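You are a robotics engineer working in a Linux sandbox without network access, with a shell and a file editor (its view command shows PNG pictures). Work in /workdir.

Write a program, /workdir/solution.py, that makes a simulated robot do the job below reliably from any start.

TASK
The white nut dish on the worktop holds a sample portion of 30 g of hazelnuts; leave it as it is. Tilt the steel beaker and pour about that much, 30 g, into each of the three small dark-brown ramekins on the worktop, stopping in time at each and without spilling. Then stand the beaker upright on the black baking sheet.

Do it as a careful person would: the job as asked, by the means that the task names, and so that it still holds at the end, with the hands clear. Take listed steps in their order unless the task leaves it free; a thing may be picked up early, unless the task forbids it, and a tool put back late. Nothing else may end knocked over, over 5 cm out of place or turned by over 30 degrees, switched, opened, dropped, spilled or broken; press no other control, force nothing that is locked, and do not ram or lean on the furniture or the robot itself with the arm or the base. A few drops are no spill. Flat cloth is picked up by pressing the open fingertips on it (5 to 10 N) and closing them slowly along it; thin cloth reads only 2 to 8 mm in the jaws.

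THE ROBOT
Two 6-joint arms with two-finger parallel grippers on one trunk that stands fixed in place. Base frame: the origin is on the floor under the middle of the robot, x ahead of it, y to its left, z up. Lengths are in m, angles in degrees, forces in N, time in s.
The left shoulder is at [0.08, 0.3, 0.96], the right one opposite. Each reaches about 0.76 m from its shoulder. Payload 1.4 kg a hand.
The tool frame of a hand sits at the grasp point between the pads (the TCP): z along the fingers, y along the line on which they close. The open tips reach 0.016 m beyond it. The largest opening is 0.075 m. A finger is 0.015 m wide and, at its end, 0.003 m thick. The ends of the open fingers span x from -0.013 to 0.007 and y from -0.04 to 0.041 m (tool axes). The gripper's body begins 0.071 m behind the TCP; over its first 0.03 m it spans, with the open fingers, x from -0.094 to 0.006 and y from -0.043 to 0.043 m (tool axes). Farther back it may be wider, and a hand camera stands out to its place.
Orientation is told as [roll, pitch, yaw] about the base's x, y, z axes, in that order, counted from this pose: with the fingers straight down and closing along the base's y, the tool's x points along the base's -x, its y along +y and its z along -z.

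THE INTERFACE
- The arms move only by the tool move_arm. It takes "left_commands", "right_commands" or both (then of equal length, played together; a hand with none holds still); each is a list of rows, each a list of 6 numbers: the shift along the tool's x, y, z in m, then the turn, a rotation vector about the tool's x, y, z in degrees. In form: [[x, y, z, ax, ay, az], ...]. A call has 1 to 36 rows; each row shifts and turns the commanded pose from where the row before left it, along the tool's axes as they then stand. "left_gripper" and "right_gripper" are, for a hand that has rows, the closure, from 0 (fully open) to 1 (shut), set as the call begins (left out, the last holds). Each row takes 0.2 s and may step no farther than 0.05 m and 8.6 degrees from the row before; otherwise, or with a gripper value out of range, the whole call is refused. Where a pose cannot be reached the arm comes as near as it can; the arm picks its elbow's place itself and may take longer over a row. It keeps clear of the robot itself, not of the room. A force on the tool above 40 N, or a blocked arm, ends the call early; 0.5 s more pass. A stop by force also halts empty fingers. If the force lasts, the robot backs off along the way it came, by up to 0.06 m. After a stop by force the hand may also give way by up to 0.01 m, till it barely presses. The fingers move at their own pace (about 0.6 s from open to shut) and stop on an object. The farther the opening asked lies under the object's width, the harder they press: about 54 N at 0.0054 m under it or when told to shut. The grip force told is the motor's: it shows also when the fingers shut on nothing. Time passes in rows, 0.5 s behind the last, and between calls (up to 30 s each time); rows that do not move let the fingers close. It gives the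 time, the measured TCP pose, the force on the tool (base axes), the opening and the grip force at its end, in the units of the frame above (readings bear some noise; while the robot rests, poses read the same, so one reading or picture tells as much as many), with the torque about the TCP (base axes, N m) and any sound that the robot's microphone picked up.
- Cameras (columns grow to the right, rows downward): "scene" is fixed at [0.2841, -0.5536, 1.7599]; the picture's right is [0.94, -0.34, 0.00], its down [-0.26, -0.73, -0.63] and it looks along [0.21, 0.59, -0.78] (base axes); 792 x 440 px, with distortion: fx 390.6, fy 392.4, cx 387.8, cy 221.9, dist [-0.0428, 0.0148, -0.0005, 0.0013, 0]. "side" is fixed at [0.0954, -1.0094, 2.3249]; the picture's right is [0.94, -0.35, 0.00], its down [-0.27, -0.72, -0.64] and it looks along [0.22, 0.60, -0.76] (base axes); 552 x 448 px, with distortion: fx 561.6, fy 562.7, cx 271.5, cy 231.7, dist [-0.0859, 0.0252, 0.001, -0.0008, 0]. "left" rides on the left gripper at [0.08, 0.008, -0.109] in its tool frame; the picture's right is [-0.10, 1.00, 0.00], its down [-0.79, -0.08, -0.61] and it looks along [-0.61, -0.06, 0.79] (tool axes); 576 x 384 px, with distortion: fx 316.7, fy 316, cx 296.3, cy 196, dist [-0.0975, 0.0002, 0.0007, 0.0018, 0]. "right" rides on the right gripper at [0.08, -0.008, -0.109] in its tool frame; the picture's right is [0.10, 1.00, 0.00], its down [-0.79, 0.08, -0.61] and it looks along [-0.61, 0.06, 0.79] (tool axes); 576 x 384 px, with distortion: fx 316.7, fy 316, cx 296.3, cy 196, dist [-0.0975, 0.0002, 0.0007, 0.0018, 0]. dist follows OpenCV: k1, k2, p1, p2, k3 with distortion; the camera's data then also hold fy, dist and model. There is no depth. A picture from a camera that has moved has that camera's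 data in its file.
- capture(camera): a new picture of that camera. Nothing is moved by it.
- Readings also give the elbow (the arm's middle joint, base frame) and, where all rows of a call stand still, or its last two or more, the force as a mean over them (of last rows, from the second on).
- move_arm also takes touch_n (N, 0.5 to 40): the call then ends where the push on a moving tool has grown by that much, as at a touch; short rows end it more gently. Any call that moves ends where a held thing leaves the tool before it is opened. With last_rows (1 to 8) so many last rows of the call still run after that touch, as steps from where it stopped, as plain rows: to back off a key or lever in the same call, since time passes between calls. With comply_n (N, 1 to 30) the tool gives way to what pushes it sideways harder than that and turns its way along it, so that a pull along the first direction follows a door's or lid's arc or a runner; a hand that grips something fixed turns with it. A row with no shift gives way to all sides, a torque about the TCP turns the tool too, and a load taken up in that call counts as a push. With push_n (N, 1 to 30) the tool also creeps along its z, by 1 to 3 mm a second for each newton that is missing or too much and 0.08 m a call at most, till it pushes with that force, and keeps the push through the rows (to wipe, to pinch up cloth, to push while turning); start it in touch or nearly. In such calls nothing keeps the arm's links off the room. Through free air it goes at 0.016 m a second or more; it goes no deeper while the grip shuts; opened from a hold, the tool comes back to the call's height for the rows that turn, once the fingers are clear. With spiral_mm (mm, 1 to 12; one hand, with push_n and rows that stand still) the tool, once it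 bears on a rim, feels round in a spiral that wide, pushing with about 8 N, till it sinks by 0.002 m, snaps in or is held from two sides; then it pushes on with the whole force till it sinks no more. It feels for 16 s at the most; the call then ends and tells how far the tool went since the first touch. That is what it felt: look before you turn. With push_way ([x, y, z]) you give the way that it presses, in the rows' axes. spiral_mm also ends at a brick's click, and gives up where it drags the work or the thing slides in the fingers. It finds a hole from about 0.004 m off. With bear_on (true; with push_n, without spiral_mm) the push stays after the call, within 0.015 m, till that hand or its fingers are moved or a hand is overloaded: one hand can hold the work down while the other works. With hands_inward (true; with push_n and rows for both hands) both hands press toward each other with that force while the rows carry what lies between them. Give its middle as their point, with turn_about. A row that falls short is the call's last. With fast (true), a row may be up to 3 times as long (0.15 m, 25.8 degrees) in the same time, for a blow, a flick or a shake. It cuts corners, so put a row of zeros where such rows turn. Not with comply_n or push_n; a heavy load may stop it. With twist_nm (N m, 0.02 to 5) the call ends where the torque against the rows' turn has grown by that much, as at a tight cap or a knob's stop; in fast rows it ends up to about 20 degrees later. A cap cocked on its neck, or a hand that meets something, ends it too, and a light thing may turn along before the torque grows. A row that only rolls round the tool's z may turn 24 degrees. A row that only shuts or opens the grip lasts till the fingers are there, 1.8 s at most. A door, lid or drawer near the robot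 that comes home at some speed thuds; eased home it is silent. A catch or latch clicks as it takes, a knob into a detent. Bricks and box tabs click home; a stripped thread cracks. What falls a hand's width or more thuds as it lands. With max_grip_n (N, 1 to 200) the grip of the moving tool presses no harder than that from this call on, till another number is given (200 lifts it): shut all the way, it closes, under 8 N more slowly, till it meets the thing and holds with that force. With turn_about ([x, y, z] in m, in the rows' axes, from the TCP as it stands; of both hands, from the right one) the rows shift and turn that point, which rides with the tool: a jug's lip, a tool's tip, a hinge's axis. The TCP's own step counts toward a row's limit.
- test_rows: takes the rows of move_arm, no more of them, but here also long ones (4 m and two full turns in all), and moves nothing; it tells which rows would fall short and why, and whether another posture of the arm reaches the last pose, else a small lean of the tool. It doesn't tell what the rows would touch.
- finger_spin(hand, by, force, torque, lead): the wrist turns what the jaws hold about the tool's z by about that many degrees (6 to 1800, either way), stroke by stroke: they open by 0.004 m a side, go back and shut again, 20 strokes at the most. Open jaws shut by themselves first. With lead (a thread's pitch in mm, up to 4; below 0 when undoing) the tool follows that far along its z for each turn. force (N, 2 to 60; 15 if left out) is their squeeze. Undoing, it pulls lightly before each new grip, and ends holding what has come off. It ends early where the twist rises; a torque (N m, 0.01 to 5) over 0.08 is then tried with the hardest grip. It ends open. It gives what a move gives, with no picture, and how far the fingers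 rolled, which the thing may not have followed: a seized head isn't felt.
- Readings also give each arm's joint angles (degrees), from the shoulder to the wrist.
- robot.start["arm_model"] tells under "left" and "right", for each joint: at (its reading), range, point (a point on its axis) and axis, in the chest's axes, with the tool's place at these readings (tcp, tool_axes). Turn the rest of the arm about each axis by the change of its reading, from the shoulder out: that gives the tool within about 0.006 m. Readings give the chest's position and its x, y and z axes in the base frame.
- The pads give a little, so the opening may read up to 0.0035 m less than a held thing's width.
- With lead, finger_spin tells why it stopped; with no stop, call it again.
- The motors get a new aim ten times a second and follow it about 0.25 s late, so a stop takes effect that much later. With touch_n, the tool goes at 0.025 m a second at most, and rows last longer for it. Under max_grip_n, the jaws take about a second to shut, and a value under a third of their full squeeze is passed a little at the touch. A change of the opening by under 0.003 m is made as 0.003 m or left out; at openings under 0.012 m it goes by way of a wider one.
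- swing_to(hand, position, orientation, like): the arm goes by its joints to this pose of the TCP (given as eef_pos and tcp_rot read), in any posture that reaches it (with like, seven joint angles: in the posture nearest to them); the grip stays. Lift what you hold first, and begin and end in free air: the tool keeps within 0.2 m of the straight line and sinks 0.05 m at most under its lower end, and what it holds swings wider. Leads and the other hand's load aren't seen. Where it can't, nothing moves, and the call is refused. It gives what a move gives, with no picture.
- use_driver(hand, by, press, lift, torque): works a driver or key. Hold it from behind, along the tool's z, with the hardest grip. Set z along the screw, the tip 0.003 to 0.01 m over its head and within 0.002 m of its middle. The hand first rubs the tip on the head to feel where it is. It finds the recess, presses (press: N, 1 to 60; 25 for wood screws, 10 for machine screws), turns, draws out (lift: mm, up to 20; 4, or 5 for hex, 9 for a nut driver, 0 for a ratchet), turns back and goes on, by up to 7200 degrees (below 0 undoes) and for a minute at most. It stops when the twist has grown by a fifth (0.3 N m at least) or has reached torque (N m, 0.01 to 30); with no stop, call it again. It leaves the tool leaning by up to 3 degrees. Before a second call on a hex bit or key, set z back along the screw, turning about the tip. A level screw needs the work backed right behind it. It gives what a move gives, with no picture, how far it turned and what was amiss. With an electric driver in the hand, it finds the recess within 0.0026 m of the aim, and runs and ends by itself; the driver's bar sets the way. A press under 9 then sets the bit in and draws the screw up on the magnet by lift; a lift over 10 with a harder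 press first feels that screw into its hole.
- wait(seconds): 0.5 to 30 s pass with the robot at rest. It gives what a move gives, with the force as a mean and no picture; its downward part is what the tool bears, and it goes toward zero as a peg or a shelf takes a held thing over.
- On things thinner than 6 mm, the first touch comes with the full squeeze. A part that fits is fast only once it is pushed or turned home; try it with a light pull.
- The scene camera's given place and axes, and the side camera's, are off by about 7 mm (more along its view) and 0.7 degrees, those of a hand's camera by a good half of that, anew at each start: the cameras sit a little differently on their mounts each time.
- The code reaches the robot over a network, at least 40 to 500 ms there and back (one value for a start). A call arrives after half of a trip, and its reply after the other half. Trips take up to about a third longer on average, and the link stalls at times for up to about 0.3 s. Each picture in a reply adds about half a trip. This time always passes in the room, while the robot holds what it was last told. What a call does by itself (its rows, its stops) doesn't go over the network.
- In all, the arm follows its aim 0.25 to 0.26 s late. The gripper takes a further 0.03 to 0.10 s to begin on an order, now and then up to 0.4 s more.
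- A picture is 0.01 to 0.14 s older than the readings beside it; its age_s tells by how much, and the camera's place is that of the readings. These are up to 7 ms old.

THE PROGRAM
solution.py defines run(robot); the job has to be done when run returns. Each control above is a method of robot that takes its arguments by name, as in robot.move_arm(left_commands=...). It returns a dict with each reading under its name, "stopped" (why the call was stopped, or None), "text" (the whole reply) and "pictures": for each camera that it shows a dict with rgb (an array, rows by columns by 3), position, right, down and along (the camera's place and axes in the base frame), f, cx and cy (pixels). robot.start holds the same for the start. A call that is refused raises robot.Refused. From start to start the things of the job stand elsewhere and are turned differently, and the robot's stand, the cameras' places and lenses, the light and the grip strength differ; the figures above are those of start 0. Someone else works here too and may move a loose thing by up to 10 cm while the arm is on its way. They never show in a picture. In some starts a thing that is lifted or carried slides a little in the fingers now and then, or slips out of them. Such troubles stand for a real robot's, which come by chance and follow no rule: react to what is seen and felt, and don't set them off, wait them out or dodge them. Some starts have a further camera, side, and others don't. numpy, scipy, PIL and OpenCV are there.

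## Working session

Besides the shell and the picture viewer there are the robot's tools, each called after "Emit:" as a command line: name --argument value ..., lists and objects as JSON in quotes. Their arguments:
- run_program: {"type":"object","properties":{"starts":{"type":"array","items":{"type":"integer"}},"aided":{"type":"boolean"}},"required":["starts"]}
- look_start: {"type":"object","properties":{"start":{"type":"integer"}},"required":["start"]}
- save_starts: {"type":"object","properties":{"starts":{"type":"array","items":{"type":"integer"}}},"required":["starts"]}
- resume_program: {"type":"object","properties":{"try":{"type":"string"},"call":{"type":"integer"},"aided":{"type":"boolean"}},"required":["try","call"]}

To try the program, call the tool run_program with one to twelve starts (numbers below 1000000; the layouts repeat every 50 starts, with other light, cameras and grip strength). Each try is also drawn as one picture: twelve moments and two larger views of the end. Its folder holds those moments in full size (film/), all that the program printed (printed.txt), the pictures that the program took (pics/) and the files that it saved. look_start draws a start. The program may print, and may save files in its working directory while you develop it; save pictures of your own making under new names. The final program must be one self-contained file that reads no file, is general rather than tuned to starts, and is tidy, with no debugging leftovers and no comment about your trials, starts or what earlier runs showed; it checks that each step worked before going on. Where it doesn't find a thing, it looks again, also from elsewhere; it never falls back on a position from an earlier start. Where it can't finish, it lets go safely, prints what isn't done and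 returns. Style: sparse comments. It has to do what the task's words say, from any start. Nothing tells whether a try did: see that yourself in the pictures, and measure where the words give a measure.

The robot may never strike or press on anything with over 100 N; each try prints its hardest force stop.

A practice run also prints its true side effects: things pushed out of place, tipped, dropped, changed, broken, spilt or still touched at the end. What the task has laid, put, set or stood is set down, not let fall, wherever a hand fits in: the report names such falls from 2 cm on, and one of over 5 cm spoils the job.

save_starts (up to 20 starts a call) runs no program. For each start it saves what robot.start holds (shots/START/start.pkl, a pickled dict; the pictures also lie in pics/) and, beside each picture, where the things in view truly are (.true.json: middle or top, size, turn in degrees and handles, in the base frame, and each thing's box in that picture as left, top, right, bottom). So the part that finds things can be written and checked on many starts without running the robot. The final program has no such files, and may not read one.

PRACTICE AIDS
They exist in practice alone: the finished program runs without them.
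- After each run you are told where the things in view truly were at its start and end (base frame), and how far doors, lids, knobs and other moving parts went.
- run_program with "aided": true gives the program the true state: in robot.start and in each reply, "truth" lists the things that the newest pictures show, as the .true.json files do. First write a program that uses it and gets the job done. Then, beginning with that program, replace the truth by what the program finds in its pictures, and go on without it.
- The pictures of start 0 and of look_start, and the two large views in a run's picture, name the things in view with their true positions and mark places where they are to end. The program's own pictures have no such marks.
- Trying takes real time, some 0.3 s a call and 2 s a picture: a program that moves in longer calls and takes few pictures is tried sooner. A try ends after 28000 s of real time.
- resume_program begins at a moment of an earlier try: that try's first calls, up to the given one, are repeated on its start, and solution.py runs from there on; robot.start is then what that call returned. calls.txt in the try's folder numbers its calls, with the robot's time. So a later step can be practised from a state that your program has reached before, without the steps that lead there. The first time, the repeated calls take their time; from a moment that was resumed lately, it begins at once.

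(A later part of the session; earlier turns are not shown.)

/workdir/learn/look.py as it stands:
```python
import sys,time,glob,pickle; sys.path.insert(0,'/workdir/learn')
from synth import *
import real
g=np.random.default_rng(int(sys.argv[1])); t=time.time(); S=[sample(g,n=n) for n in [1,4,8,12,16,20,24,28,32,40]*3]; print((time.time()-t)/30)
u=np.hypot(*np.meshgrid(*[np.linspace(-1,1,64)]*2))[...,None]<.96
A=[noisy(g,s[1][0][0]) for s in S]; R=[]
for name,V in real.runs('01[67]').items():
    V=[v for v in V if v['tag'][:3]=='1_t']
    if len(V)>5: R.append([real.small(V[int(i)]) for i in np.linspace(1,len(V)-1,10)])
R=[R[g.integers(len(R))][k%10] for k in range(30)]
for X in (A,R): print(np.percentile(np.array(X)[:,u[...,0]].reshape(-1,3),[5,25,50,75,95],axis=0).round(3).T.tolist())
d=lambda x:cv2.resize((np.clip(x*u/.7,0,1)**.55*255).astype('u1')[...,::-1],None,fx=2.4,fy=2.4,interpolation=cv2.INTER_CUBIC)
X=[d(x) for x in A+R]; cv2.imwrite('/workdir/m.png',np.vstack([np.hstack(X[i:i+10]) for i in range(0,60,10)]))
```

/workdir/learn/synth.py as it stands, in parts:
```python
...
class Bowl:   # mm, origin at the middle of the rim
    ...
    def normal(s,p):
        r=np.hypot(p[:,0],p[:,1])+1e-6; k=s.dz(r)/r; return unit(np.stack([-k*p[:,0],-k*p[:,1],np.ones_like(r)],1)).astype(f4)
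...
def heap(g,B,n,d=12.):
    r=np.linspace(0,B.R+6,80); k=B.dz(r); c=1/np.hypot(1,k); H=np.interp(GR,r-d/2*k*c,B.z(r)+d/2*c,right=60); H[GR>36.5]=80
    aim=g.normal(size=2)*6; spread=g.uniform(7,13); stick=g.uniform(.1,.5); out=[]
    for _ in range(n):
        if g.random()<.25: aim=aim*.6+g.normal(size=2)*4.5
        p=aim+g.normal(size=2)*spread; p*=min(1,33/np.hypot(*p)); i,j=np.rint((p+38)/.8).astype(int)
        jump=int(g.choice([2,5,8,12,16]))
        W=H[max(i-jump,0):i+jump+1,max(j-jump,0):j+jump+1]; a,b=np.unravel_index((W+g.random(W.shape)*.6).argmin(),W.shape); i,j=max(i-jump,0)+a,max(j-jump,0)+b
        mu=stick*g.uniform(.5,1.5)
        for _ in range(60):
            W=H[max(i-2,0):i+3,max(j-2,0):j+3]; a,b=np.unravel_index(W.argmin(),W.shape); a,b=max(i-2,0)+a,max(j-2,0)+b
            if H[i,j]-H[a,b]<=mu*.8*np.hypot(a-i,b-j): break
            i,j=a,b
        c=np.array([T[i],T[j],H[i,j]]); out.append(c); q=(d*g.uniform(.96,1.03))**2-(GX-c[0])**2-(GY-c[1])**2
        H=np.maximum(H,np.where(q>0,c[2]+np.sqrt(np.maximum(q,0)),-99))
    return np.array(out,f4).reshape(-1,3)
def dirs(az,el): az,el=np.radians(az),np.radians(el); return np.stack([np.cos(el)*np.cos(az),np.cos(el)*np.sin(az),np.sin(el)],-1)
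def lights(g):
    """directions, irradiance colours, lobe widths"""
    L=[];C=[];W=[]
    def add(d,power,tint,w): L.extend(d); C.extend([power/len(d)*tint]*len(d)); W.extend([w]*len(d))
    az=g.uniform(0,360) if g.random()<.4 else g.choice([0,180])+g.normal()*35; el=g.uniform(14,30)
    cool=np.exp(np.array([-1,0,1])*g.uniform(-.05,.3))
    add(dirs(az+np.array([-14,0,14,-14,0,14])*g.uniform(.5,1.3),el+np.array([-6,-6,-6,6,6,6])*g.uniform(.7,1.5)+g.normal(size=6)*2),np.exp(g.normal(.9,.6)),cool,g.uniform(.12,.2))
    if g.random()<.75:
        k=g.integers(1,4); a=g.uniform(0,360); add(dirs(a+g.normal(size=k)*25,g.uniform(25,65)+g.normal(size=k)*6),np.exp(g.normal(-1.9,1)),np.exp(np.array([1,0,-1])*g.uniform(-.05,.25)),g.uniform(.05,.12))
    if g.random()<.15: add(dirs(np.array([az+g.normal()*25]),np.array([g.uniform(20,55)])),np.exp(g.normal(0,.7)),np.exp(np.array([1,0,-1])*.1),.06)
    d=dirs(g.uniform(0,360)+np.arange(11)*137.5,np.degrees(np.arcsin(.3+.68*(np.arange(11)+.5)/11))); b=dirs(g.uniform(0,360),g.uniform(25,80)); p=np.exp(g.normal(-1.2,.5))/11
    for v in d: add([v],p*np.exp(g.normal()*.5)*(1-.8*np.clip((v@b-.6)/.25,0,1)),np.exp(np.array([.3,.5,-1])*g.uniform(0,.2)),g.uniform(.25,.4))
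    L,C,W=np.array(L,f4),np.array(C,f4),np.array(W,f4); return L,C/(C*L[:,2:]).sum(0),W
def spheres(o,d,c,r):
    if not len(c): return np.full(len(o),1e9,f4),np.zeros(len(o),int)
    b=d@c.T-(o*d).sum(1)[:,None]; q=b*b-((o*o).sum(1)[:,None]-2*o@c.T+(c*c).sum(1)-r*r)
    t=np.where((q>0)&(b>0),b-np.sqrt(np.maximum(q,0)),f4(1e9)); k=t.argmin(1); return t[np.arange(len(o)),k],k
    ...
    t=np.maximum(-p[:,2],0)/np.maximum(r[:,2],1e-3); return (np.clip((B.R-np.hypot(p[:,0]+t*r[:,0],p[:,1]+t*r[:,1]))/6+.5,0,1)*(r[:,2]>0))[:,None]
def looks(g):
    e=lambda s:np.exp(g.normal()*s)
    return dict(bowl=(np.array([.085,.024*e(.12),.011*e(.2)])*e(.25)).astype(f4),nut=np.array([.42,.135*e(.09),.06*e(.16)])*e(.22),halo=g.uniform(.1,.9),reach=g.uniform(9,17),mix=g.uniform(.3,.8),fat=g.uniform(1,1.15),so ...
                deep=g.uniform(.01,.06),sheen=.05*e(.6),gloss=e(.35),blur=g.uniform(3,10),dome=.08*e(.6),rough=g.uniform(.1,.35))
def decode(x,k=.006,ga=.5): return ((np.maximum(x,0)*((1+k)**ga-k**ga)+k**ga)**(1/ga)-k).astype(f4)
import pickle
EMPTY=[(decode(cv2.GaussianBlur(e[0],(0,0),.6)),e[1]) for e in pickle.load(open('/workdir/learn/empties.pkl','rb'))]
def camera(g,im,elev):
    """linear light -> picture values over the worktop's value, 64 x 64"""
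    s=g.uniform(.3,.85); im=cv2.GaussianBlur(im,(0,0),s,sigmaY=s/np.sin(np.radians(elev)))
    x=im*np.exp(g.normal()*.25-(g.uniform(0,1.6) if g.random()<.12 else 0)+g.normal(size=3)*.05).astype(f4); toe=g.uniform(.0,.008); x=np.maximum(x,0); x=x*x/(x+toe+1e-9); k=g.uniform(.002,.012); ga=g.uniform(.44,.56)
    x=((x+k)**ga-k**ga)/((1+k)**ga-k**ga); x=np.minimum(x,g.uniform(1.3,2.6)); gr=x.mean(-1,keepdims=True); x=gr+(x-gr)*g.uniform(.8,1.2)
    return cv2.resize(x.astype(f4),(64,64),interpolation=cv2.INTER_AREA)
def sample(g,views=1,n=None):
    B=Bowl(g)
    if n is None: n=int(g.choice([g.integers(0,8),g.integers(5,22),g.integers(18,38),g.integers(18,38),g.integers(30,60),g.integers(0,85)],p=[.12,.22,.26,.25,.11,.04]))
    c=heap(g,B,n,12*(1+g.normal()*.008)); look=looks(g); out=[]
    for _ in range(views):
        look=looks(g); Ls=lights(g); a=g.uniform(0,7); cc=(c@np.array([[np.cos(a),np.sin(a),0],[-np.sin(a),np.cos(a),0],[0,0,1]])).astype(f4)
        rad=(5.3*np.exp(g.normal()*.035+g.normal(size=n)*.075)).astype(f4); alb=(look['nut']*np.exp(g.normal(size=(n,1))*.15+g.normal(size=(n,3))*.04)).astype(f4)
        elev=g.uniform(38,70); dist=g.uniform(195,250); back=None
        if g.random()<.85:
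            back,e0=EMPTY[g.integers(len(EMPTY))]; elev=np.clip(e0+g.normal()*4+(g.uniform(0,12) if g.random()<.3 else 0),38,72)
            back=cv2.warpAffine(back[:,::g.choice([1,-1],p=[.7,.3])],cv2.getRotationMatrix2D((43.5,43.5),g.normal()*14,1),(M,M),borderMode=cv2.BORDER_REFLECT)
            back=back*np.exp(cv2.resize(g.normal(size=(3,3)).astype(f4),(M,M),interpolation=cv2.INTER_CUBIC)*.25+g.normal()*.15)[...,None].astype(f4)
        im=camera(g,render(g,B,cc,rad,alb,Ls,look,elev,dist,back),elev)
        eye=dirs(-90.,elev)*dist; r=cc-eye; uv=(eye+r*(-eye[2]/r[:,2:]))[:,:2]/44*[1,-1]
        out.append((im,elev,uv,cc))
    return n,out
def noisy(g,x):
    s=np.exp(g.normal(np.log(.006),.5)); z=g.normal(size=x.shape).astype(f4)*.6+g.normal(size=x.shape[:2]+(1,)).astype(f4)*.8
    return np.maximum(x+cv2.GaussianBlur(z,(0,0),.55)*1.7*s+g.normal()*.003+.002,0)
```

View /workdir/m.png

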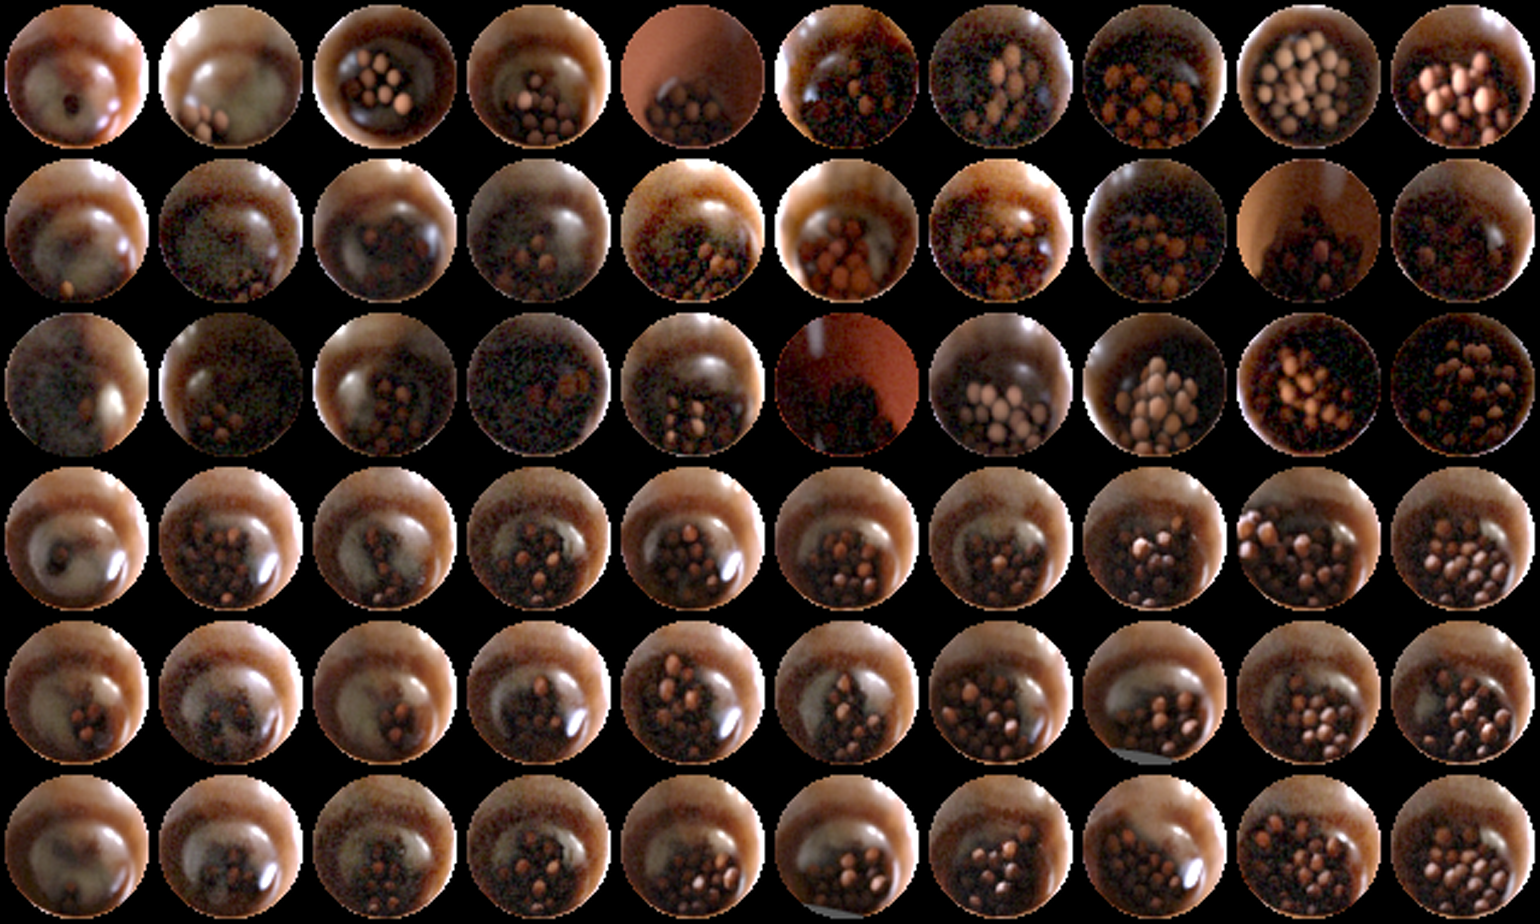

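```bash
cd /workdir; python - <<'E'
s=open('learn/synth.py').read()
a=s.index("def lights(g):"); b=s.index("def spheres")
s=s[:a]+'''def lights(g,k):
    """directions, irradiance colours, lobe widths; k scales the randomness"""
    L=[];C=[];W=[]
    def add(d,power,tint,w): L.extend(d); C.extend([power/len(d)*tint]*len(d)); W.extend([w]*len(d))
    az=g.uniform(0,360) if k>.9 else g.choice([170,170,170,10,270,300,240])+g.normal()*25; el=21+g.normal()*5*k
    cool=np.exp(np.array([-1,0,1])*(.18+g.normal()*.12*k))
    add(dirs(az+np.array([-14,0,14,-14,0,14])*g.uniform(.7,1.4),el+np.array([-6,-6,-6,6,6,6])*g.uniform(.9,1.7)+g.normal(size=6)*2),np.exp(g.normal(.7,.6*k)),cool,g.uniform(.12,.2))
    if g.random()<.75:
        n=g.integers(1,4); a=g.uniform(0,360); add(dirs(a+g.normal(size=n)*25,g.uniform(25,65)+g.normal(size=n)*6),np.exp(g.normal(-3.2+1.2*k,k)),np.exp(np.array([1,0,-1])*g.uniform(-.05,.25)),g.uniform(.05,.12))
    if g.random()<.12: add(dirs(np.array([az+g.normal()*25]),np.array([g.uniform(15,50)])),np.exp(g.normal(0,.7)),np.exp(np.array([1,0,-1])*.1),.06)
    d=dirs(g.uniform(0,360)+np.arange(13)*137.5,np.degrees(np.arcsin(.3+.68*(np.arange(13)+.5)/13))); b=dirs(g.uniform(0,360),g.uniform(25,80)); p=np.exp(g.normal(-1.0,.5*k))/13
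    for v in d: add([v],p*np.exp(g.normal()*.5*k)*(1-.8*np.clip((v@b-.6)/.25,0,1)),np.exp(np.array([.3,.5,-1])*g.uniform(0,.2)*k),g.uniform(.25,.4))
    L,C,W=np.array(L,f4),np.array(C,f4),np.array(W,f4); L[:,2]=np.maximum(L[:,2],.05); return L,C/(C*L[:,2:]).sum(0),W
'''+s[b:]
a=s.index("def looks(g):"); b=s.index("def decode")
s=s[:a]+'''def looks(g,k):
    e=lambda s:np.exp(g.normal()*s*k)
    return dict(bowl=(np.array([.085,.024*e(.12),.011*e(.2)])*e(.25)).astype(f4),nut=np.array([.50,.145*e(.1),.06*e(.18)])*e(.25),halo=.3*e(.6),reach=12*e(.2),mix=g.uniform(.3,.8),fat=g.uniform(1.1,1.25),soft=g.uniform(10,24),ao=2*e(.3),ao2=.45*e(.5),ao3=.5*e(.6),amb=.04*e(.6),
                deep=.045*e(.4),sheen=.07*e(.6),gloss=e(.35),blur=g.uniform(3,10),dome=.08*e(.6),rough=g.uniform(.1,.35))
'''+s[b:]
s=s.replace("def camera(g,im,elev):","def camera(g,im,elev,K):").replace("np.exp(g.normal()*.25-(g.uniform(0,1.6) if g.random()<.12 else 0)+g.normal(size=3)*.05)","np.exp(.1+g.normal()*.25*K-(g.uniform(0,1.6) if g.random()<.1 else 0)+g.normal(size=3)*.05*K)")
s=s.replace("toe=g.uniform(.0,.008)","toe=g.uniform(.0,.004)*K").replace("k=g.uniform(.002,.012); ga=g.uniform(.44,.56)","k=.005*np.exp(g.normal()*.5*K); ga=.5+g.normal()*.035*K").replace("g.uniform(.8,1.2)\n","(1+g.normal()*.12*K)\n")
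s=s.replace("; look=looks(g); out=[]","; out=[]").replace("look=looks(g); Ls=lights(g);","K=g.choice([.45,.7,1.1],p=[.5,.3,.2]); look=looks(g,K); Ls=lights(g,K);").replace("dist,back),elev)","dist,back),elev,K)")
s=s.replace("rad=(5.3*","rad=(5.05*").replace("if g.random()<.85:","if K<1 or g.random()<.6:").replace("INTER_CUBIC)*.25+g.normal()*.15)","INTER_CUBIC)*.25*K+g.normal()*.15*K)").replace("np.log(.006),.5","np.log(.005),.45")
open('learn/synth.py','w').write(s)
E
python learn/look.py 2
```

```text
0.032628313700358076
[[0.006, 0.038, 0.097, 0.227, 0.59], [0.0, 0.013, 0.046, 0.13, 0.451], [0.0, 0.008, 0.027, 0.087, 0.444]]
[[0.013, 0.048, 0.128, 0.265, 0.626], [0.006, 0.02, 0.063, 0.152, 0.474], [0.003, 0.012, 0.036, 0.101, 0.46]]
```

View /workdir/m.png

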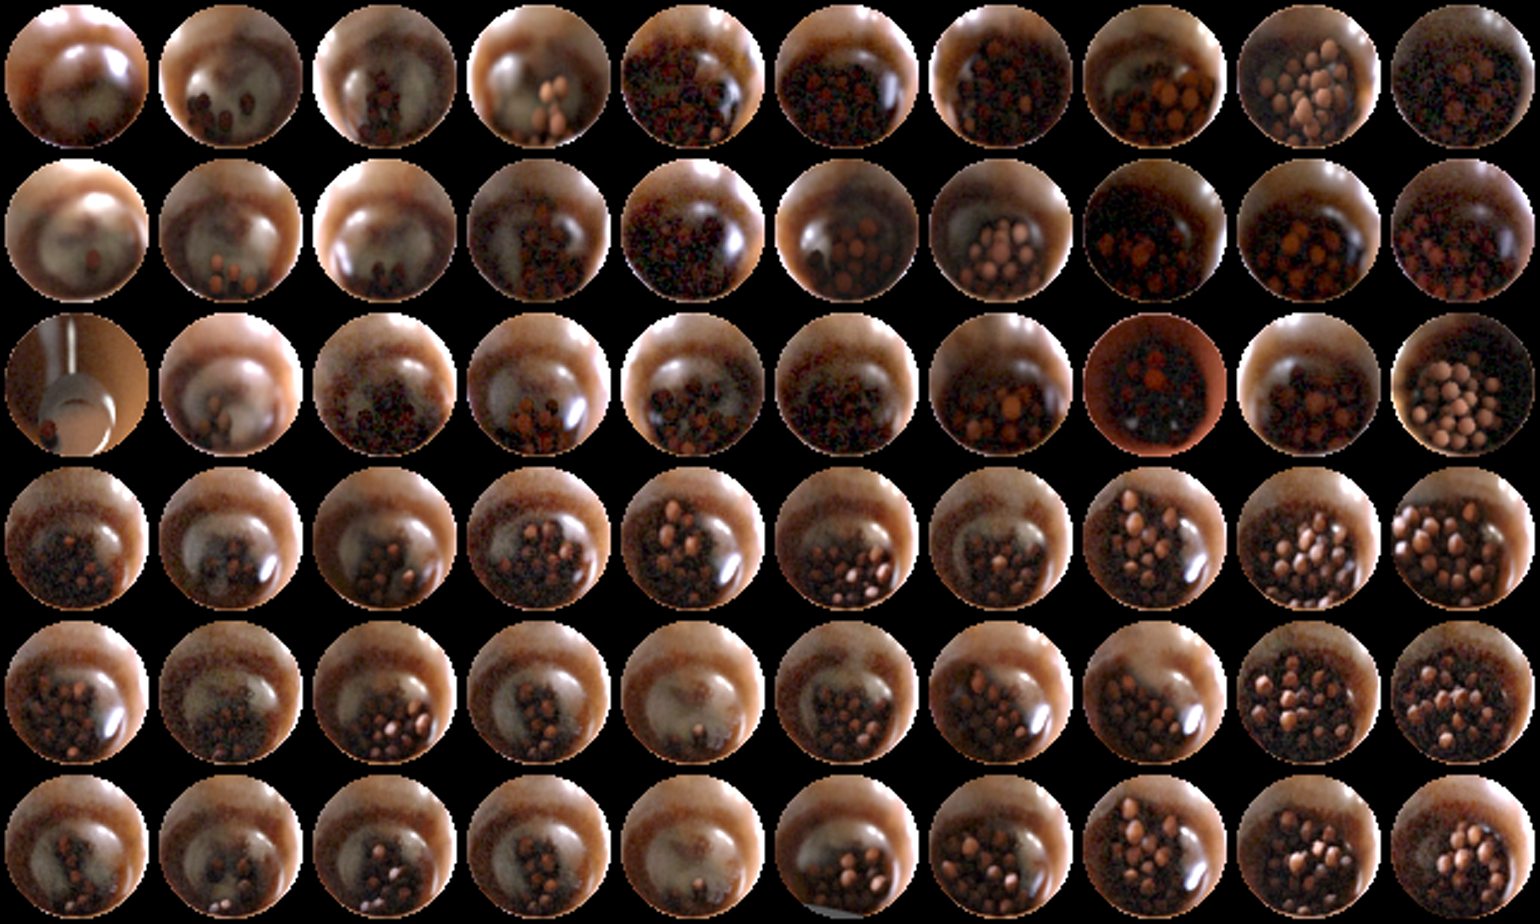

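```bash
cd /workdir; ls; wc -l src/*.py dev/*.py learn/*.py; cat src/a_kin.py src/b_arm.py
```

```text
dev
learn
m.png
m1.png
m2.png
pics
runs
shots
solution.py
src
start0
   108 src/a_kin.py
    88 src/b_arm.py
    34 src/c_pic.py
    82 src/d_disc.py
    11 src/d_heap.py
    45 src/d_side.py
    83 src/e_plan.py
    85 src/f_hand.py
    46 dev/arm0.py
   224 dev/base.py
    22 dev/cache.py
    15 dev/cam.py
    11 dev/crude.py
    33 dev/ctl0.py
    19 dev/dump.py
    17 dev/e1.py
     6 dev/e10.py
    38 dev/e2.py
    22 dev/e3.py
    20 dev/e4.py
    22 dev/e5.py
    20 dev/e6.py
    10 dev/e7.py
    11 dev/e7base.py
    16 dev/e8.py
     6 dev/e9.py
    30 dev/f1.py
    16 dev/g1.py
    27 dev/g2.py
    26 dev/g3.py
    42 dev/g4.py
    66 dev/geo.py
    26 dev/hook.py
    68 dev/kin.py
     2 dev/labels.py
    18 dev/lay.py
    17 dev/lib.py
   180 dev/lib0.py
    10 dev/mont.py
    21 dev/mv.py
    34 dev/mv1.py
    35 dev/mv2.py
    22 dev/mv3.py
    22 dev/ov.py
    34 dev/p1.py
    33 dev/scatter.py
    11 dev/seq.py
    16 dev/t1.py
    16 dev/t2.py
    12 dev/t3.py
     9 dev/t4.py
    23 dev/t5.py
     8 dev/t6.py
    11 dev/t7.py
    13 dev/t8.py
    15 dev/z.py
    13 learn/look.py
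    17 learn/real.py
   127 learn/synth.py
  2114 total
"""Pours a 30 g portion of hazelnuts into each of three ramekins and stands the beaker on the sheet."""
import itertools

import cv2
import numpy as np
from scipy.optimize import least_squares
from scipy.spatial.transform import Rotation

TOP = 0.92
BEAKER_HEIGHT, BEAKER_FOOT, BEAKER_MOUTH = 0.125, 0.028, 0.036
RAMEKIN_HEIGHT, RAMEKIN_RADIUS = 0.041, 0.044
SHEET_SIZE, SHEET_HEIGHT = (0.24, 0.18), 0.018
PORTION = 30.0

SIDE = {'left': 1.0, 'right': -1.0}
UP = np.array([0.0, 0.0, 1.0])
FINGERS_DOWN = np.diag([-1.0, 1.0, -1.0])
LIMITS = np.array([[-140, 140], [-85, 115], [16, 170], [-84, 84], [-84, 84], [-116.5, 116.5]])
UPPER_ARM, FOREARM, WRIST_TO_TCP = 0.264, np.array([0.245, 0.0, 0.06]), np.array([0.044, 0.0, 0.1663])
STIFFNESS = np.array([80.0, 80, 80, 10, 10, 10])
FRICTION = np.array([0.3, 0.7, 0.45, 0.5, 0.4, 0.3])
PARKED, READY = np.array([0.0, -42, 135, 62, 0, 0]), np.array([0.0, -25, 100, 45, 0, 0])


class Trouble(Exception):
    pass


# Kinematics. A posture q holds the six joint angles in degrees; a pose is (position, axes).

def turn(axis, degrees):
    angle = np.radians(degrees)
    i, j = (axis + 1) % 3, (axis + 2) % 3
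    m = np.zeros(np.shape(angle) + (3, 3))
    m[..., axis, axis] = 1
    m[..., i, i] = m[..., j, j] = np.cos(angle)
    m[..., j, i], m[..., i, j] = np.sin(angle), -np.sin(angle)
    return m


def unit(v):
    return np.asarray(v, float) / np.linalg.norm(v, axis=-1, keepdims=True)


def at_height(xy, z):
    return np.array([xy[0], xy[1], z])


def arm_base(hand):
    return np.array([0.06, 0.3 * SIDE[hand], 0.96])


def bearing(hand, place):
    away = np.asarray(place)[:2] - arm_base(hand)[:2]
    return np.degrees(np.arctan2(away[1], away[0]))


def forward(hand, q):
    """The tool's pose and points along the forearm and wrist."""
    q = np.asarray(q, float)
    axes = turn(2, q[..., 0]) @ turn(1, q[..., 1])
    elbow = arm_base(hand) + turn(2, q[..., 0]) @ [0.02, 0, 0] + axes @ [0, 0, UPPER_ARM]
    axes = axes @ turn(1, q[..., 2] - 90)
    links = [elbow + axes @ (FOREARM * [share, 1, 1]) for share in (0.5, 0.75, 1)]
    axes = axes @ turn(1, q[..., 3] - 90)
    wrist = links[-1] + axes @ [0, 0, -0.074]
    links.append(wrist + axes @ [0.05, 0, 0])
    axes = axes @ turn(0, q[..., 4]) @ turn(2, q[..., 5]) @ FINGERS_DOWN
    return wrist + axes @ WRIST_TO_TCP, axes, np.stack(links, -2)


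def inverse(hand, position, axes):
    wrist = position - axes @ WRIST_TO_TCP - arm_base(hand)
    q1 = np.degrees(np.arctan2(wrist[1], wrist[0]))
    m = turn(2, -q1) @ axes
    pitch = np.degrees(np.arctan2(-m[0, 2], -m[2, 2]))
    m = turn(1, -pitch) @ m
    q5, q6 = np.degrees([np.arcsin(np.clip(m[1, 2], -1, 1)), np.arctan2(-m[0, 1], -m[0, 0])])
    out = np.hypot(wrist[0], wrist[1]) - 0.02 + 0.074 * np.sin(np.radians(pitch))
    up = wrist[2] + 0.074 * np.cos(np.radians(pitch))
    fore = np.linalg.norm(FOREARM)
    bend = np.arccos(np.clip((out ** 2 + up ** 2 - UPPER_ARM ** 2 - fore ** 2) / (2 * UPPER_ARM * fore), -1, 1))
    q2 = np.degrees(np.arctan2(out, up) - np.arctan2(fore * np.sin(bend), UPPER_ARM + fore * np.cos(bend)))
    q3 = np.degrees(bend + np.arctan2(FOREARM[2], FOREARM[0]))
    return np.array([q1, q2, q3, (pitch - q2 - q3) % 360 - 180, q5, q6])


def joint_room(postures):
    """Degrees left to the nearest limit; a bent elbow is kept in hand for lifting the load."""
    q = np.atleast_2d(postures)
    return min((q - LIMITS[:, 0] - [0, 0, 10, 0, 0, 0]).min(), (LIMITS[:, 1] - q).min())


def hand_axes(heading, pitch, roll=0.0):
    return turn(2, heading) @ turn(1, pitch - 90) @ turn(2, roll) @ FINGERS_DOWN


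def camera_mount(hand):
    """The hand camera's place in the tool frame, and its right, down and along axes as rows."""
    s = SIDE[hand]
    u, _, v = np.linalg.svd([[-0.10 * s, 1, 0], [-0.79, -0.08 * s, -0.61], [-0.61, -0.06 * s, 0.79]])
    return np.array([0.08, 0.008 * s, -0.109]), u @ v


def droop(hand, q, load):
    """How far each joint gives under a load (kg) at the tool."""
    height = forward(hand, np.vstack([q, q + 0.01 * np.eye(6)]))[0][:, 2]
    return np.degrees(-9.81 * load * (height[1:] - height[0]) / np.radians(0.01) / STIFFNESS)


class Arm:
    """Moves one arm through postures, allowing for its droop and friction."""

    def __init__(self, robot, hand):
        self.robot, self.hand = robot, hand
        self.load = 0.0
        self.take(robot.start)
        self.resync()

    def take(self, reply):
        s, angles = SIDE[self.hand], reply[self.hand + '_joint angles']
        self.measured = np.array([-s * angles[0], angles[1], angles[3], angles[4], s * (angles[5] - 90), s * angles[6]])
        self.opening = reply[self.hand + '_opening']

    def resync(self):
        self.q, self.lead, self.trim = self.measured.copy(), np.zeros(6), np.zeros(6)
        self.command = forward(self.hand, self.q - droop(self.hand, self.q, self.load))[:2]

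    @property
    def pose(self):
        return forward(self.hand, self.measured)[:2]

    def rows(self, postures, fast):
        rows = []
        for q in postures:
            self.lead = np.clip(self.lead + 3 * (q - self.q), -FRICTION, FRICTION)
            self.q = np.array(q, float)
            aim = q - droop(self.hand, q, self.load) + self.lead + self.trim
            position, axes, _ = forward(self.hand, np.clip(aim, LIMITS[:, 0] - 1, LIMITS[:, 1] + 1))
            shift = self.command[1].T @ (position - self.command[0])
            spin = Rotation.from_matrix(self.command[1].T @ axes).as_rotvec(degrees=True)
            parts = int(max(np.linalg.norm(shift) / 0.0499, np.linalg.norm(spin) / 8.59) / (3 if fast else 1)) + 1
            for k in range(parts):
                done = Rotation.from_rotvec(spin * k / parts, degrees=True).as_matrix()
                rows.append([float(v) for v in np.r_[done.T @ shift, spin] / parts])
            self.command = position, axes
        return rows

    def follow(self, postures, closure=None, fast=False):
        rows = self.rows(postures, fast)
        for first in range(0, len(rows), 36):
            order = {self.hand + '_commands': rows[first:first + 36], 'fast': fast}
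            if closure is not None:
                order[self.hand + '_gripper'] = closure
            reply = self.robot.move_arm(**order)
            self.take(reply)
            if reply['stopped']:
                self.resync()
                raise Trouble(f'the {self.hand} arm was stopped: {reply["stopped"]}')

    def steps(self, start, end, stride=0.042, angle=7.5):
        """Postures along the straight way in joint space, one for each row."""
        for count in itertools.count(1):
            path = np.linspace(start, end, count + 1)
            positions, axes, _ = forward(self.hand, path)
            spins = Rotation.from_matrix(np.swapaxes(axes[:-1], 1, 2) @ axes[1:]).magnitude()
            if np.linalg.norm(np.diff(positions, axis=0), axis=1).max() < stride and np.degrees(spins.max()) < angle:
                return list(path[1:])

    def way(self, *postures, **pace):
        stops = [self.q, *postures]
        return [q for start, end in zip(stops, stops[1:]) for q in self.steps(start, end, **pace)]

    def go(self, *postures, closure=None, **pace):
        self.follow(self.way(*postures, **pace), closure)

    def miss(self):
        return forward(self.hand, self.q)[0] - self.pose[0]

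    def settle(self, within=0.002, tries=3):
        for _ in range(tries):
            if np.linalg.norm(self.miss()) < within:
                return
            error = self.q - self.measured
            stuck = np.abs(error) > 0.12
            self.trim += np.where(stuck, np.where(error * self.lead > 0, 0.9, 0.3) * error, 0)
            self.lead = np.where(stuck, FRICTION * np.sign(error), self.lead)
            self.follow([self.q])

    def weigh(self, trust=1.0):
        """Corrects the load from how far the wrist hangs below its posture."""
        per_kg = droop(self.hand, self.q, 1.0)
        self.load = float(np.clip(self.load + trust * (self.measured - self.q)[3] / per_kg[3], 0.05, 0.5))

    def picture(self):
        return Picture(self.robot.capture(camera=self.hand)['pictures'][self.hand])
```

```bash
cd /workdir; cat src/c_pic.py src/d_disc.py src/d_heap.py src/d_side.py
```

```text
# Seeing.

class Picture:
    def __init__(self, data):
        self.rgb = np.asarray(data['rgb'], np.float32)
        self.eye = np.array(data['position'], float)
        self.axes = np.array([data['right'], data['down'], data['along']], float)
        self.focal = np.array([data['f'], data.get('fy', data['f'])])
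        self.middle = np.array([data['cx'], data['cy']])
        self.dist = data.get('dist', [0] * 5)

    def project(self, points):
        seen = (np.asarray(points) - self.eye) @ self.axes.T
        depth = np.maximum(seen[..., 2], 1e-3)
        x, y = seen[..., 0] / depth, seen[..., 1] / depth
        k1, k2, p1, p2, k3 = self.dist
        r2 = x * x + y * y
        gain = 1 + r2 * (k1 + r2 * (k2 + r2 * k3))
        bent = np.stack([x * gain + 2 * p1 * x * y + p2 * (r2 + 2 * x * x),
                         y * gain + p1 * (r2 + 2 * y * y) + 2 * p2 * x * y], -1)
        return np.where(r2[..., None] < 2.2, bent * self.focal + self.middle, -1e3)

    def sample(self, points, image=None):
        """Colours at a 2-D array of points; NaN outside the picture."""
        pixels = self.project(points).astype(np.float32)
        return cv2.remap(self.rgb if image is None else image, pixels, None, cv2.INTER_LINEAR,
                         borderValue=(np.nan,) * 3)


def grid(xs, ys, z):
    x, y = np.meshgrid(xs, ys, indexing='ij')
    return np.stack([x, y, np.full_like(x, z)], -1)


def worktop_colour(picture, place, span=0.15):
    offsets = np.linspace(-span, span, 60)
    colours = picture.sample(grid(place[0] + offsets, place[1] + offsets, TOP)).reshape(-1, 3)
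    colours = colours[np.isfinite(colours[:, 0])]
    if len(colours) < 50:
        return np.median(picture.rgb, (0, 1))
    return np.median(colours[colours[:, 1] > 0.5 * np.percentile(colours[:, 1], 80)], 0)


def tones(picture, place):
    """An image of three layers: dark-or-brown (0 to 1), and darkness and redness against the worktop."""
    ratio = np.log((picture.rgb / worktop_colour(picture, place) + 0.05) / 1.05).astype(np.float32)
    dark, red = -ratio.mean(-1), cv2.GaussianBlur(ratio[..., 0] - ratio[..., 1:].mean(-1), (0, 0), 0.7)
    return np.dstack([np.tanh(np.maximum(dark - 0.15, 0) + np.maximum(red, 0) / 0.4), dark, red])


def disc_scores(layer, radius):
    """For each cell, how fully the layer falls off at this radius (in cells) around it."""
    pad = int(radius) + 6
    padded = np.pad(layer, pad, constant_values=np.nan)

    def ring(distance, angle):
        i, j = pad + int(round(distance * np.cos(angle))), pad + int(round(distance * np.sin(angle)))
        return padded[i:i + layer.shape[0], j:j + layer.shape[1]]

    return np.mean([np.nan_to_num(ring(radius - 1.7, a) - np.minimum(ring(radius + 1, a), ring(radius + 2, a)))
                    for a in np.arange(36) * np.pi / 18], 0)


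class Rim:
    """A level rim as one picture shows it: an ellipse in the plane where it was sought."""
    ANGLES = np.arange(72) * np.pi / 36
    WAYS = np.stack([np.cos(ANGLES), np.sin(ANGLES), 0 * ANGLES], 1)
    TERMS = np.stack([ANGLES * 0 + 1, np.cos(ANGLES), np.sin(ANGLES), np.cos(2 * ANGLES), np.sin(2 * ANGLES)], 1)

    def __init__(self, picture, layers, middle, size, radius):
        self.picture, self.middle = picture, np.array(middle, float)
        self.shape = np.array([size, 0, 0, 0, 0])
        for spread in (0.07, 0.015):
            self.fit(layers, spread * size)
        ray = self.middle - picture.eye
        heading = 2 * np.arctan2(ray[1], ray[0])
        across = self.shape[0] - self.shape[3] * np.cos(heading) - self.shape[4] * np.sin(heading)
        self.place = picture.eye + ray * radius / across

    def fit(self, layers, spread):
        radii = self.shape[0] * np.arange(0.6, 1.4, 0.005)
        seen = self.picture.sample(self.middle + radii[:, None] * self.WAYS[:, None], layers)
        fall = np.nan_to_num(np.roll(seen, 4, 1) - np.roll(seen, -4, 1))
        edge = np.clip(fall[..., 0] / 0.4, 0, 1) + 0.5 * np.clip(fall[..., 1] / 0.6 - 0.2, 0, 1)
        edge[:, :4] = edge[:, -4:] = 0

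        def cells(shapes):
            return np.clip(np.rint((shapes @ self.TERMS.T - radii[0]) / (radii[1] - radii[0])), 6, 153).astype(int)

        dice, rows = np.random.default_rng(0), np.arange(72)
        for narrowing in (1, 0.5, 0.25):
            shapes = self.shape + dice.normal(size=(6000, 5)) * spread * narrowing * [1, 1, 1, 0.5, 0.5]
            soft = cv2.GaussianBlur(edge, (0, 1), 1 + 3 * narrowing)
            self.shape = shapes[soft[rows, cells(shapes)].sum(1).argmax()]
        window = cells(self.shape)[:, None] + np.arange(-6, 7)
        weights = edge[rows[:, None], window] ** 2 + 1e-6
        found, clear = (weights * radii[window]).sum(1) / weights.sum(1), np.minimum(weights.max(1), 1)
        self.shape = least_squares(lambda s: np.r_[(self.TERMS @ s - found) * clear, 0.3 * s[3:]], self.shape,
                                   loss='cauchy', f_scale=0.0005, x_scale=0.001).x
        self.quality = np.mean((clear > 0.25) & (np.abs(self.TERMS @ self.shape - found) < 0.0012))
        self.middle[:2] += self.shape[1:3]
        self.shape[1:3] = 0


def find_rim(picture, place, radius, span=0.13):
    """The dark round opening near a place, for a camera whose own place is only roughly known."""
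    layers = tones(picture, place)
    offsets = np.arange(-span, span, 0.002)
    layer = picture.sample(grid(place[0] + offsets, place[1] + offsets, place[2]), layers)[..., 0]
    sizes = radius * np.arange(0.82, 1.27, 0.05)
    scores = np.array([disc_scores(layer, size / 0.002) for size in sizes]) - 1.5 * np.hypot(*np.meshgrid(offsets, offsets))
    k, i, j = np.unravel_index(scores.argmax(), scores.shape)
    rim = Rim(picture, layers, place + np.array([offsets[i], offsets[j], 0]), sizes[k], radius)
    return rim if rim.quality > 0.55 else None


def bowl_view(rim):
    """The ramekin as seen straight on, 0.5 mm to a cell at its rim, in units of the worktop's colour."""
    ray = unit(rim.place - rim.picture.eye)
    right = unit(np.cross(ray, UP))
    u, v = np.meshgrid(np.linspace(-1, 1, 177), np.linspace(-1, 1, 177))
    angles = np.arctan2(-v, u) + np.arctan2(right[1], right[0])
    radii = np.hypot(u, v) * (rim.shape[0] + rim.shape[3] * np.cos(2 * angles) + rim.shape[4] * np.sin(2 * angles))
    points = rim.middle + radii[..., None] * np.stack([np.cos(angles), np.sin(angles), 0 * u], -1)
    return rim.picture.sample(points) / worktop_colour(rim.picture, rim.place)


def find_outline(picture, mouth):
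    """The middle of the standing beaker's mouth, from its outline seen from the side near a given place."""
    shade = cv2.GaussianBlur(np.log(picture.rgb + 12), (0, 0), 0.9)
    slopes = [np.abs(cv2.Sobel(shade, cv2.CV_32F, *way)).mean(-1) / 8 for way in ((1, 0), (0, 1))]
    toward = unit((picture.eye - mouth) * [1, 1, 0])
    across = np.cross(UP, toward)
    depths, bends = np.linspace(0.004, 0.1, 25)[:, None], np.radians(np.linspace(-60, 60, 25))[:, None]
    radii = BEAKER_MOUTH - (BEAKER_MOUTH - BEAKER_FOOT) * depths / BEAKER_HEIGHT

    def scores(guesses, blur):
        middle = (mouth + guesses[:, :3] @ [toward, across, UP])[:, None]
        lean, ray = guesses[:, 3, None, None] / BEAKER_HEIGHT, (picture.eye - middle) * [1, 1, 0]
        sine = radii / np.linalg.norm(ray, axis=-1, keepdims=True)
        axis = middle - depths * (UP + lean * across) + radii * sine * unit(ray)
        half = radii * np.sqrt(1 - sine ** 2) * np.cross(UP, unit(ray))
        lip = middle + BEAKER_MOUTH * (np.cos(bends) * toward + np.sin(bends) * (across - lean * UP))
        edges = [cv2.GaussianBlur(np.tanh(slope / 0.04), (0, 0), blur) for slope in slopes]
        return np.stack([np.nan_to_num(picture.sample(points, edges[k]), nan=0.3).mean(1)
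                         for points, k in ((axis - half, 0), (axis + half, 0), (lip, 1))], 1)

    dice, best, spread = np.random.default_rng(0), np.zeros(4), np.array([0.006, 0.005, 0.007, 0.004])
    for narrowing, blur in ((1, 2), (0.4, 1), (0.12, 0.6)):
        guesses = best + dice.normal(size=(20000, 4)) * spread * narrowing
        parts = scores(guesses, blur)
        pick = (parts.sum(1) - 0.02 * ((guesses / spread) ** 2).sum(1)).argmax()
        best = guesses[pick]
    return mouth + best[:3] @ [toward, across, UP] if parts[pick].mean() > 0.45 else None


def fingertip_offset(pictures, position, axes):
    """How far along the tool's y the last picture shows the open fingertips from where they should be."""
    picture = pictures[-1]
    bright = np.max([p.rgb.mean(-1) / np.percentile(p.rgb, 70) for p in pictures], 0)
    shifts, ups = np.arange(-0.012, 0.012, 0.00025), np.arange(-0.02, 0.02, 0.0005)
    tips = []
    for side in (-1, 1):
        x, y = np.meshgrid(ups, side * 0.039 + shifts, indexing='ij')
        dark = picture.sample(position + np.stack([x, y, 0 * x + 0.016], -1) @ axes.T, bright.astype(np.float32)) < 0.4
        rows = np.flatnonzero(dark.any(1))
        if len(rows) < 10 or rows[-1] == len(ups) - 1:
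            return 0.0
        tips.append(shifts[np.nonzero(dark[rows[-1] - 5:rows[-1] + 1])[1]].mean())
    return np.mean(tips) if abs(tips[0] - tips[1]) < 0.011 else 0.0
```

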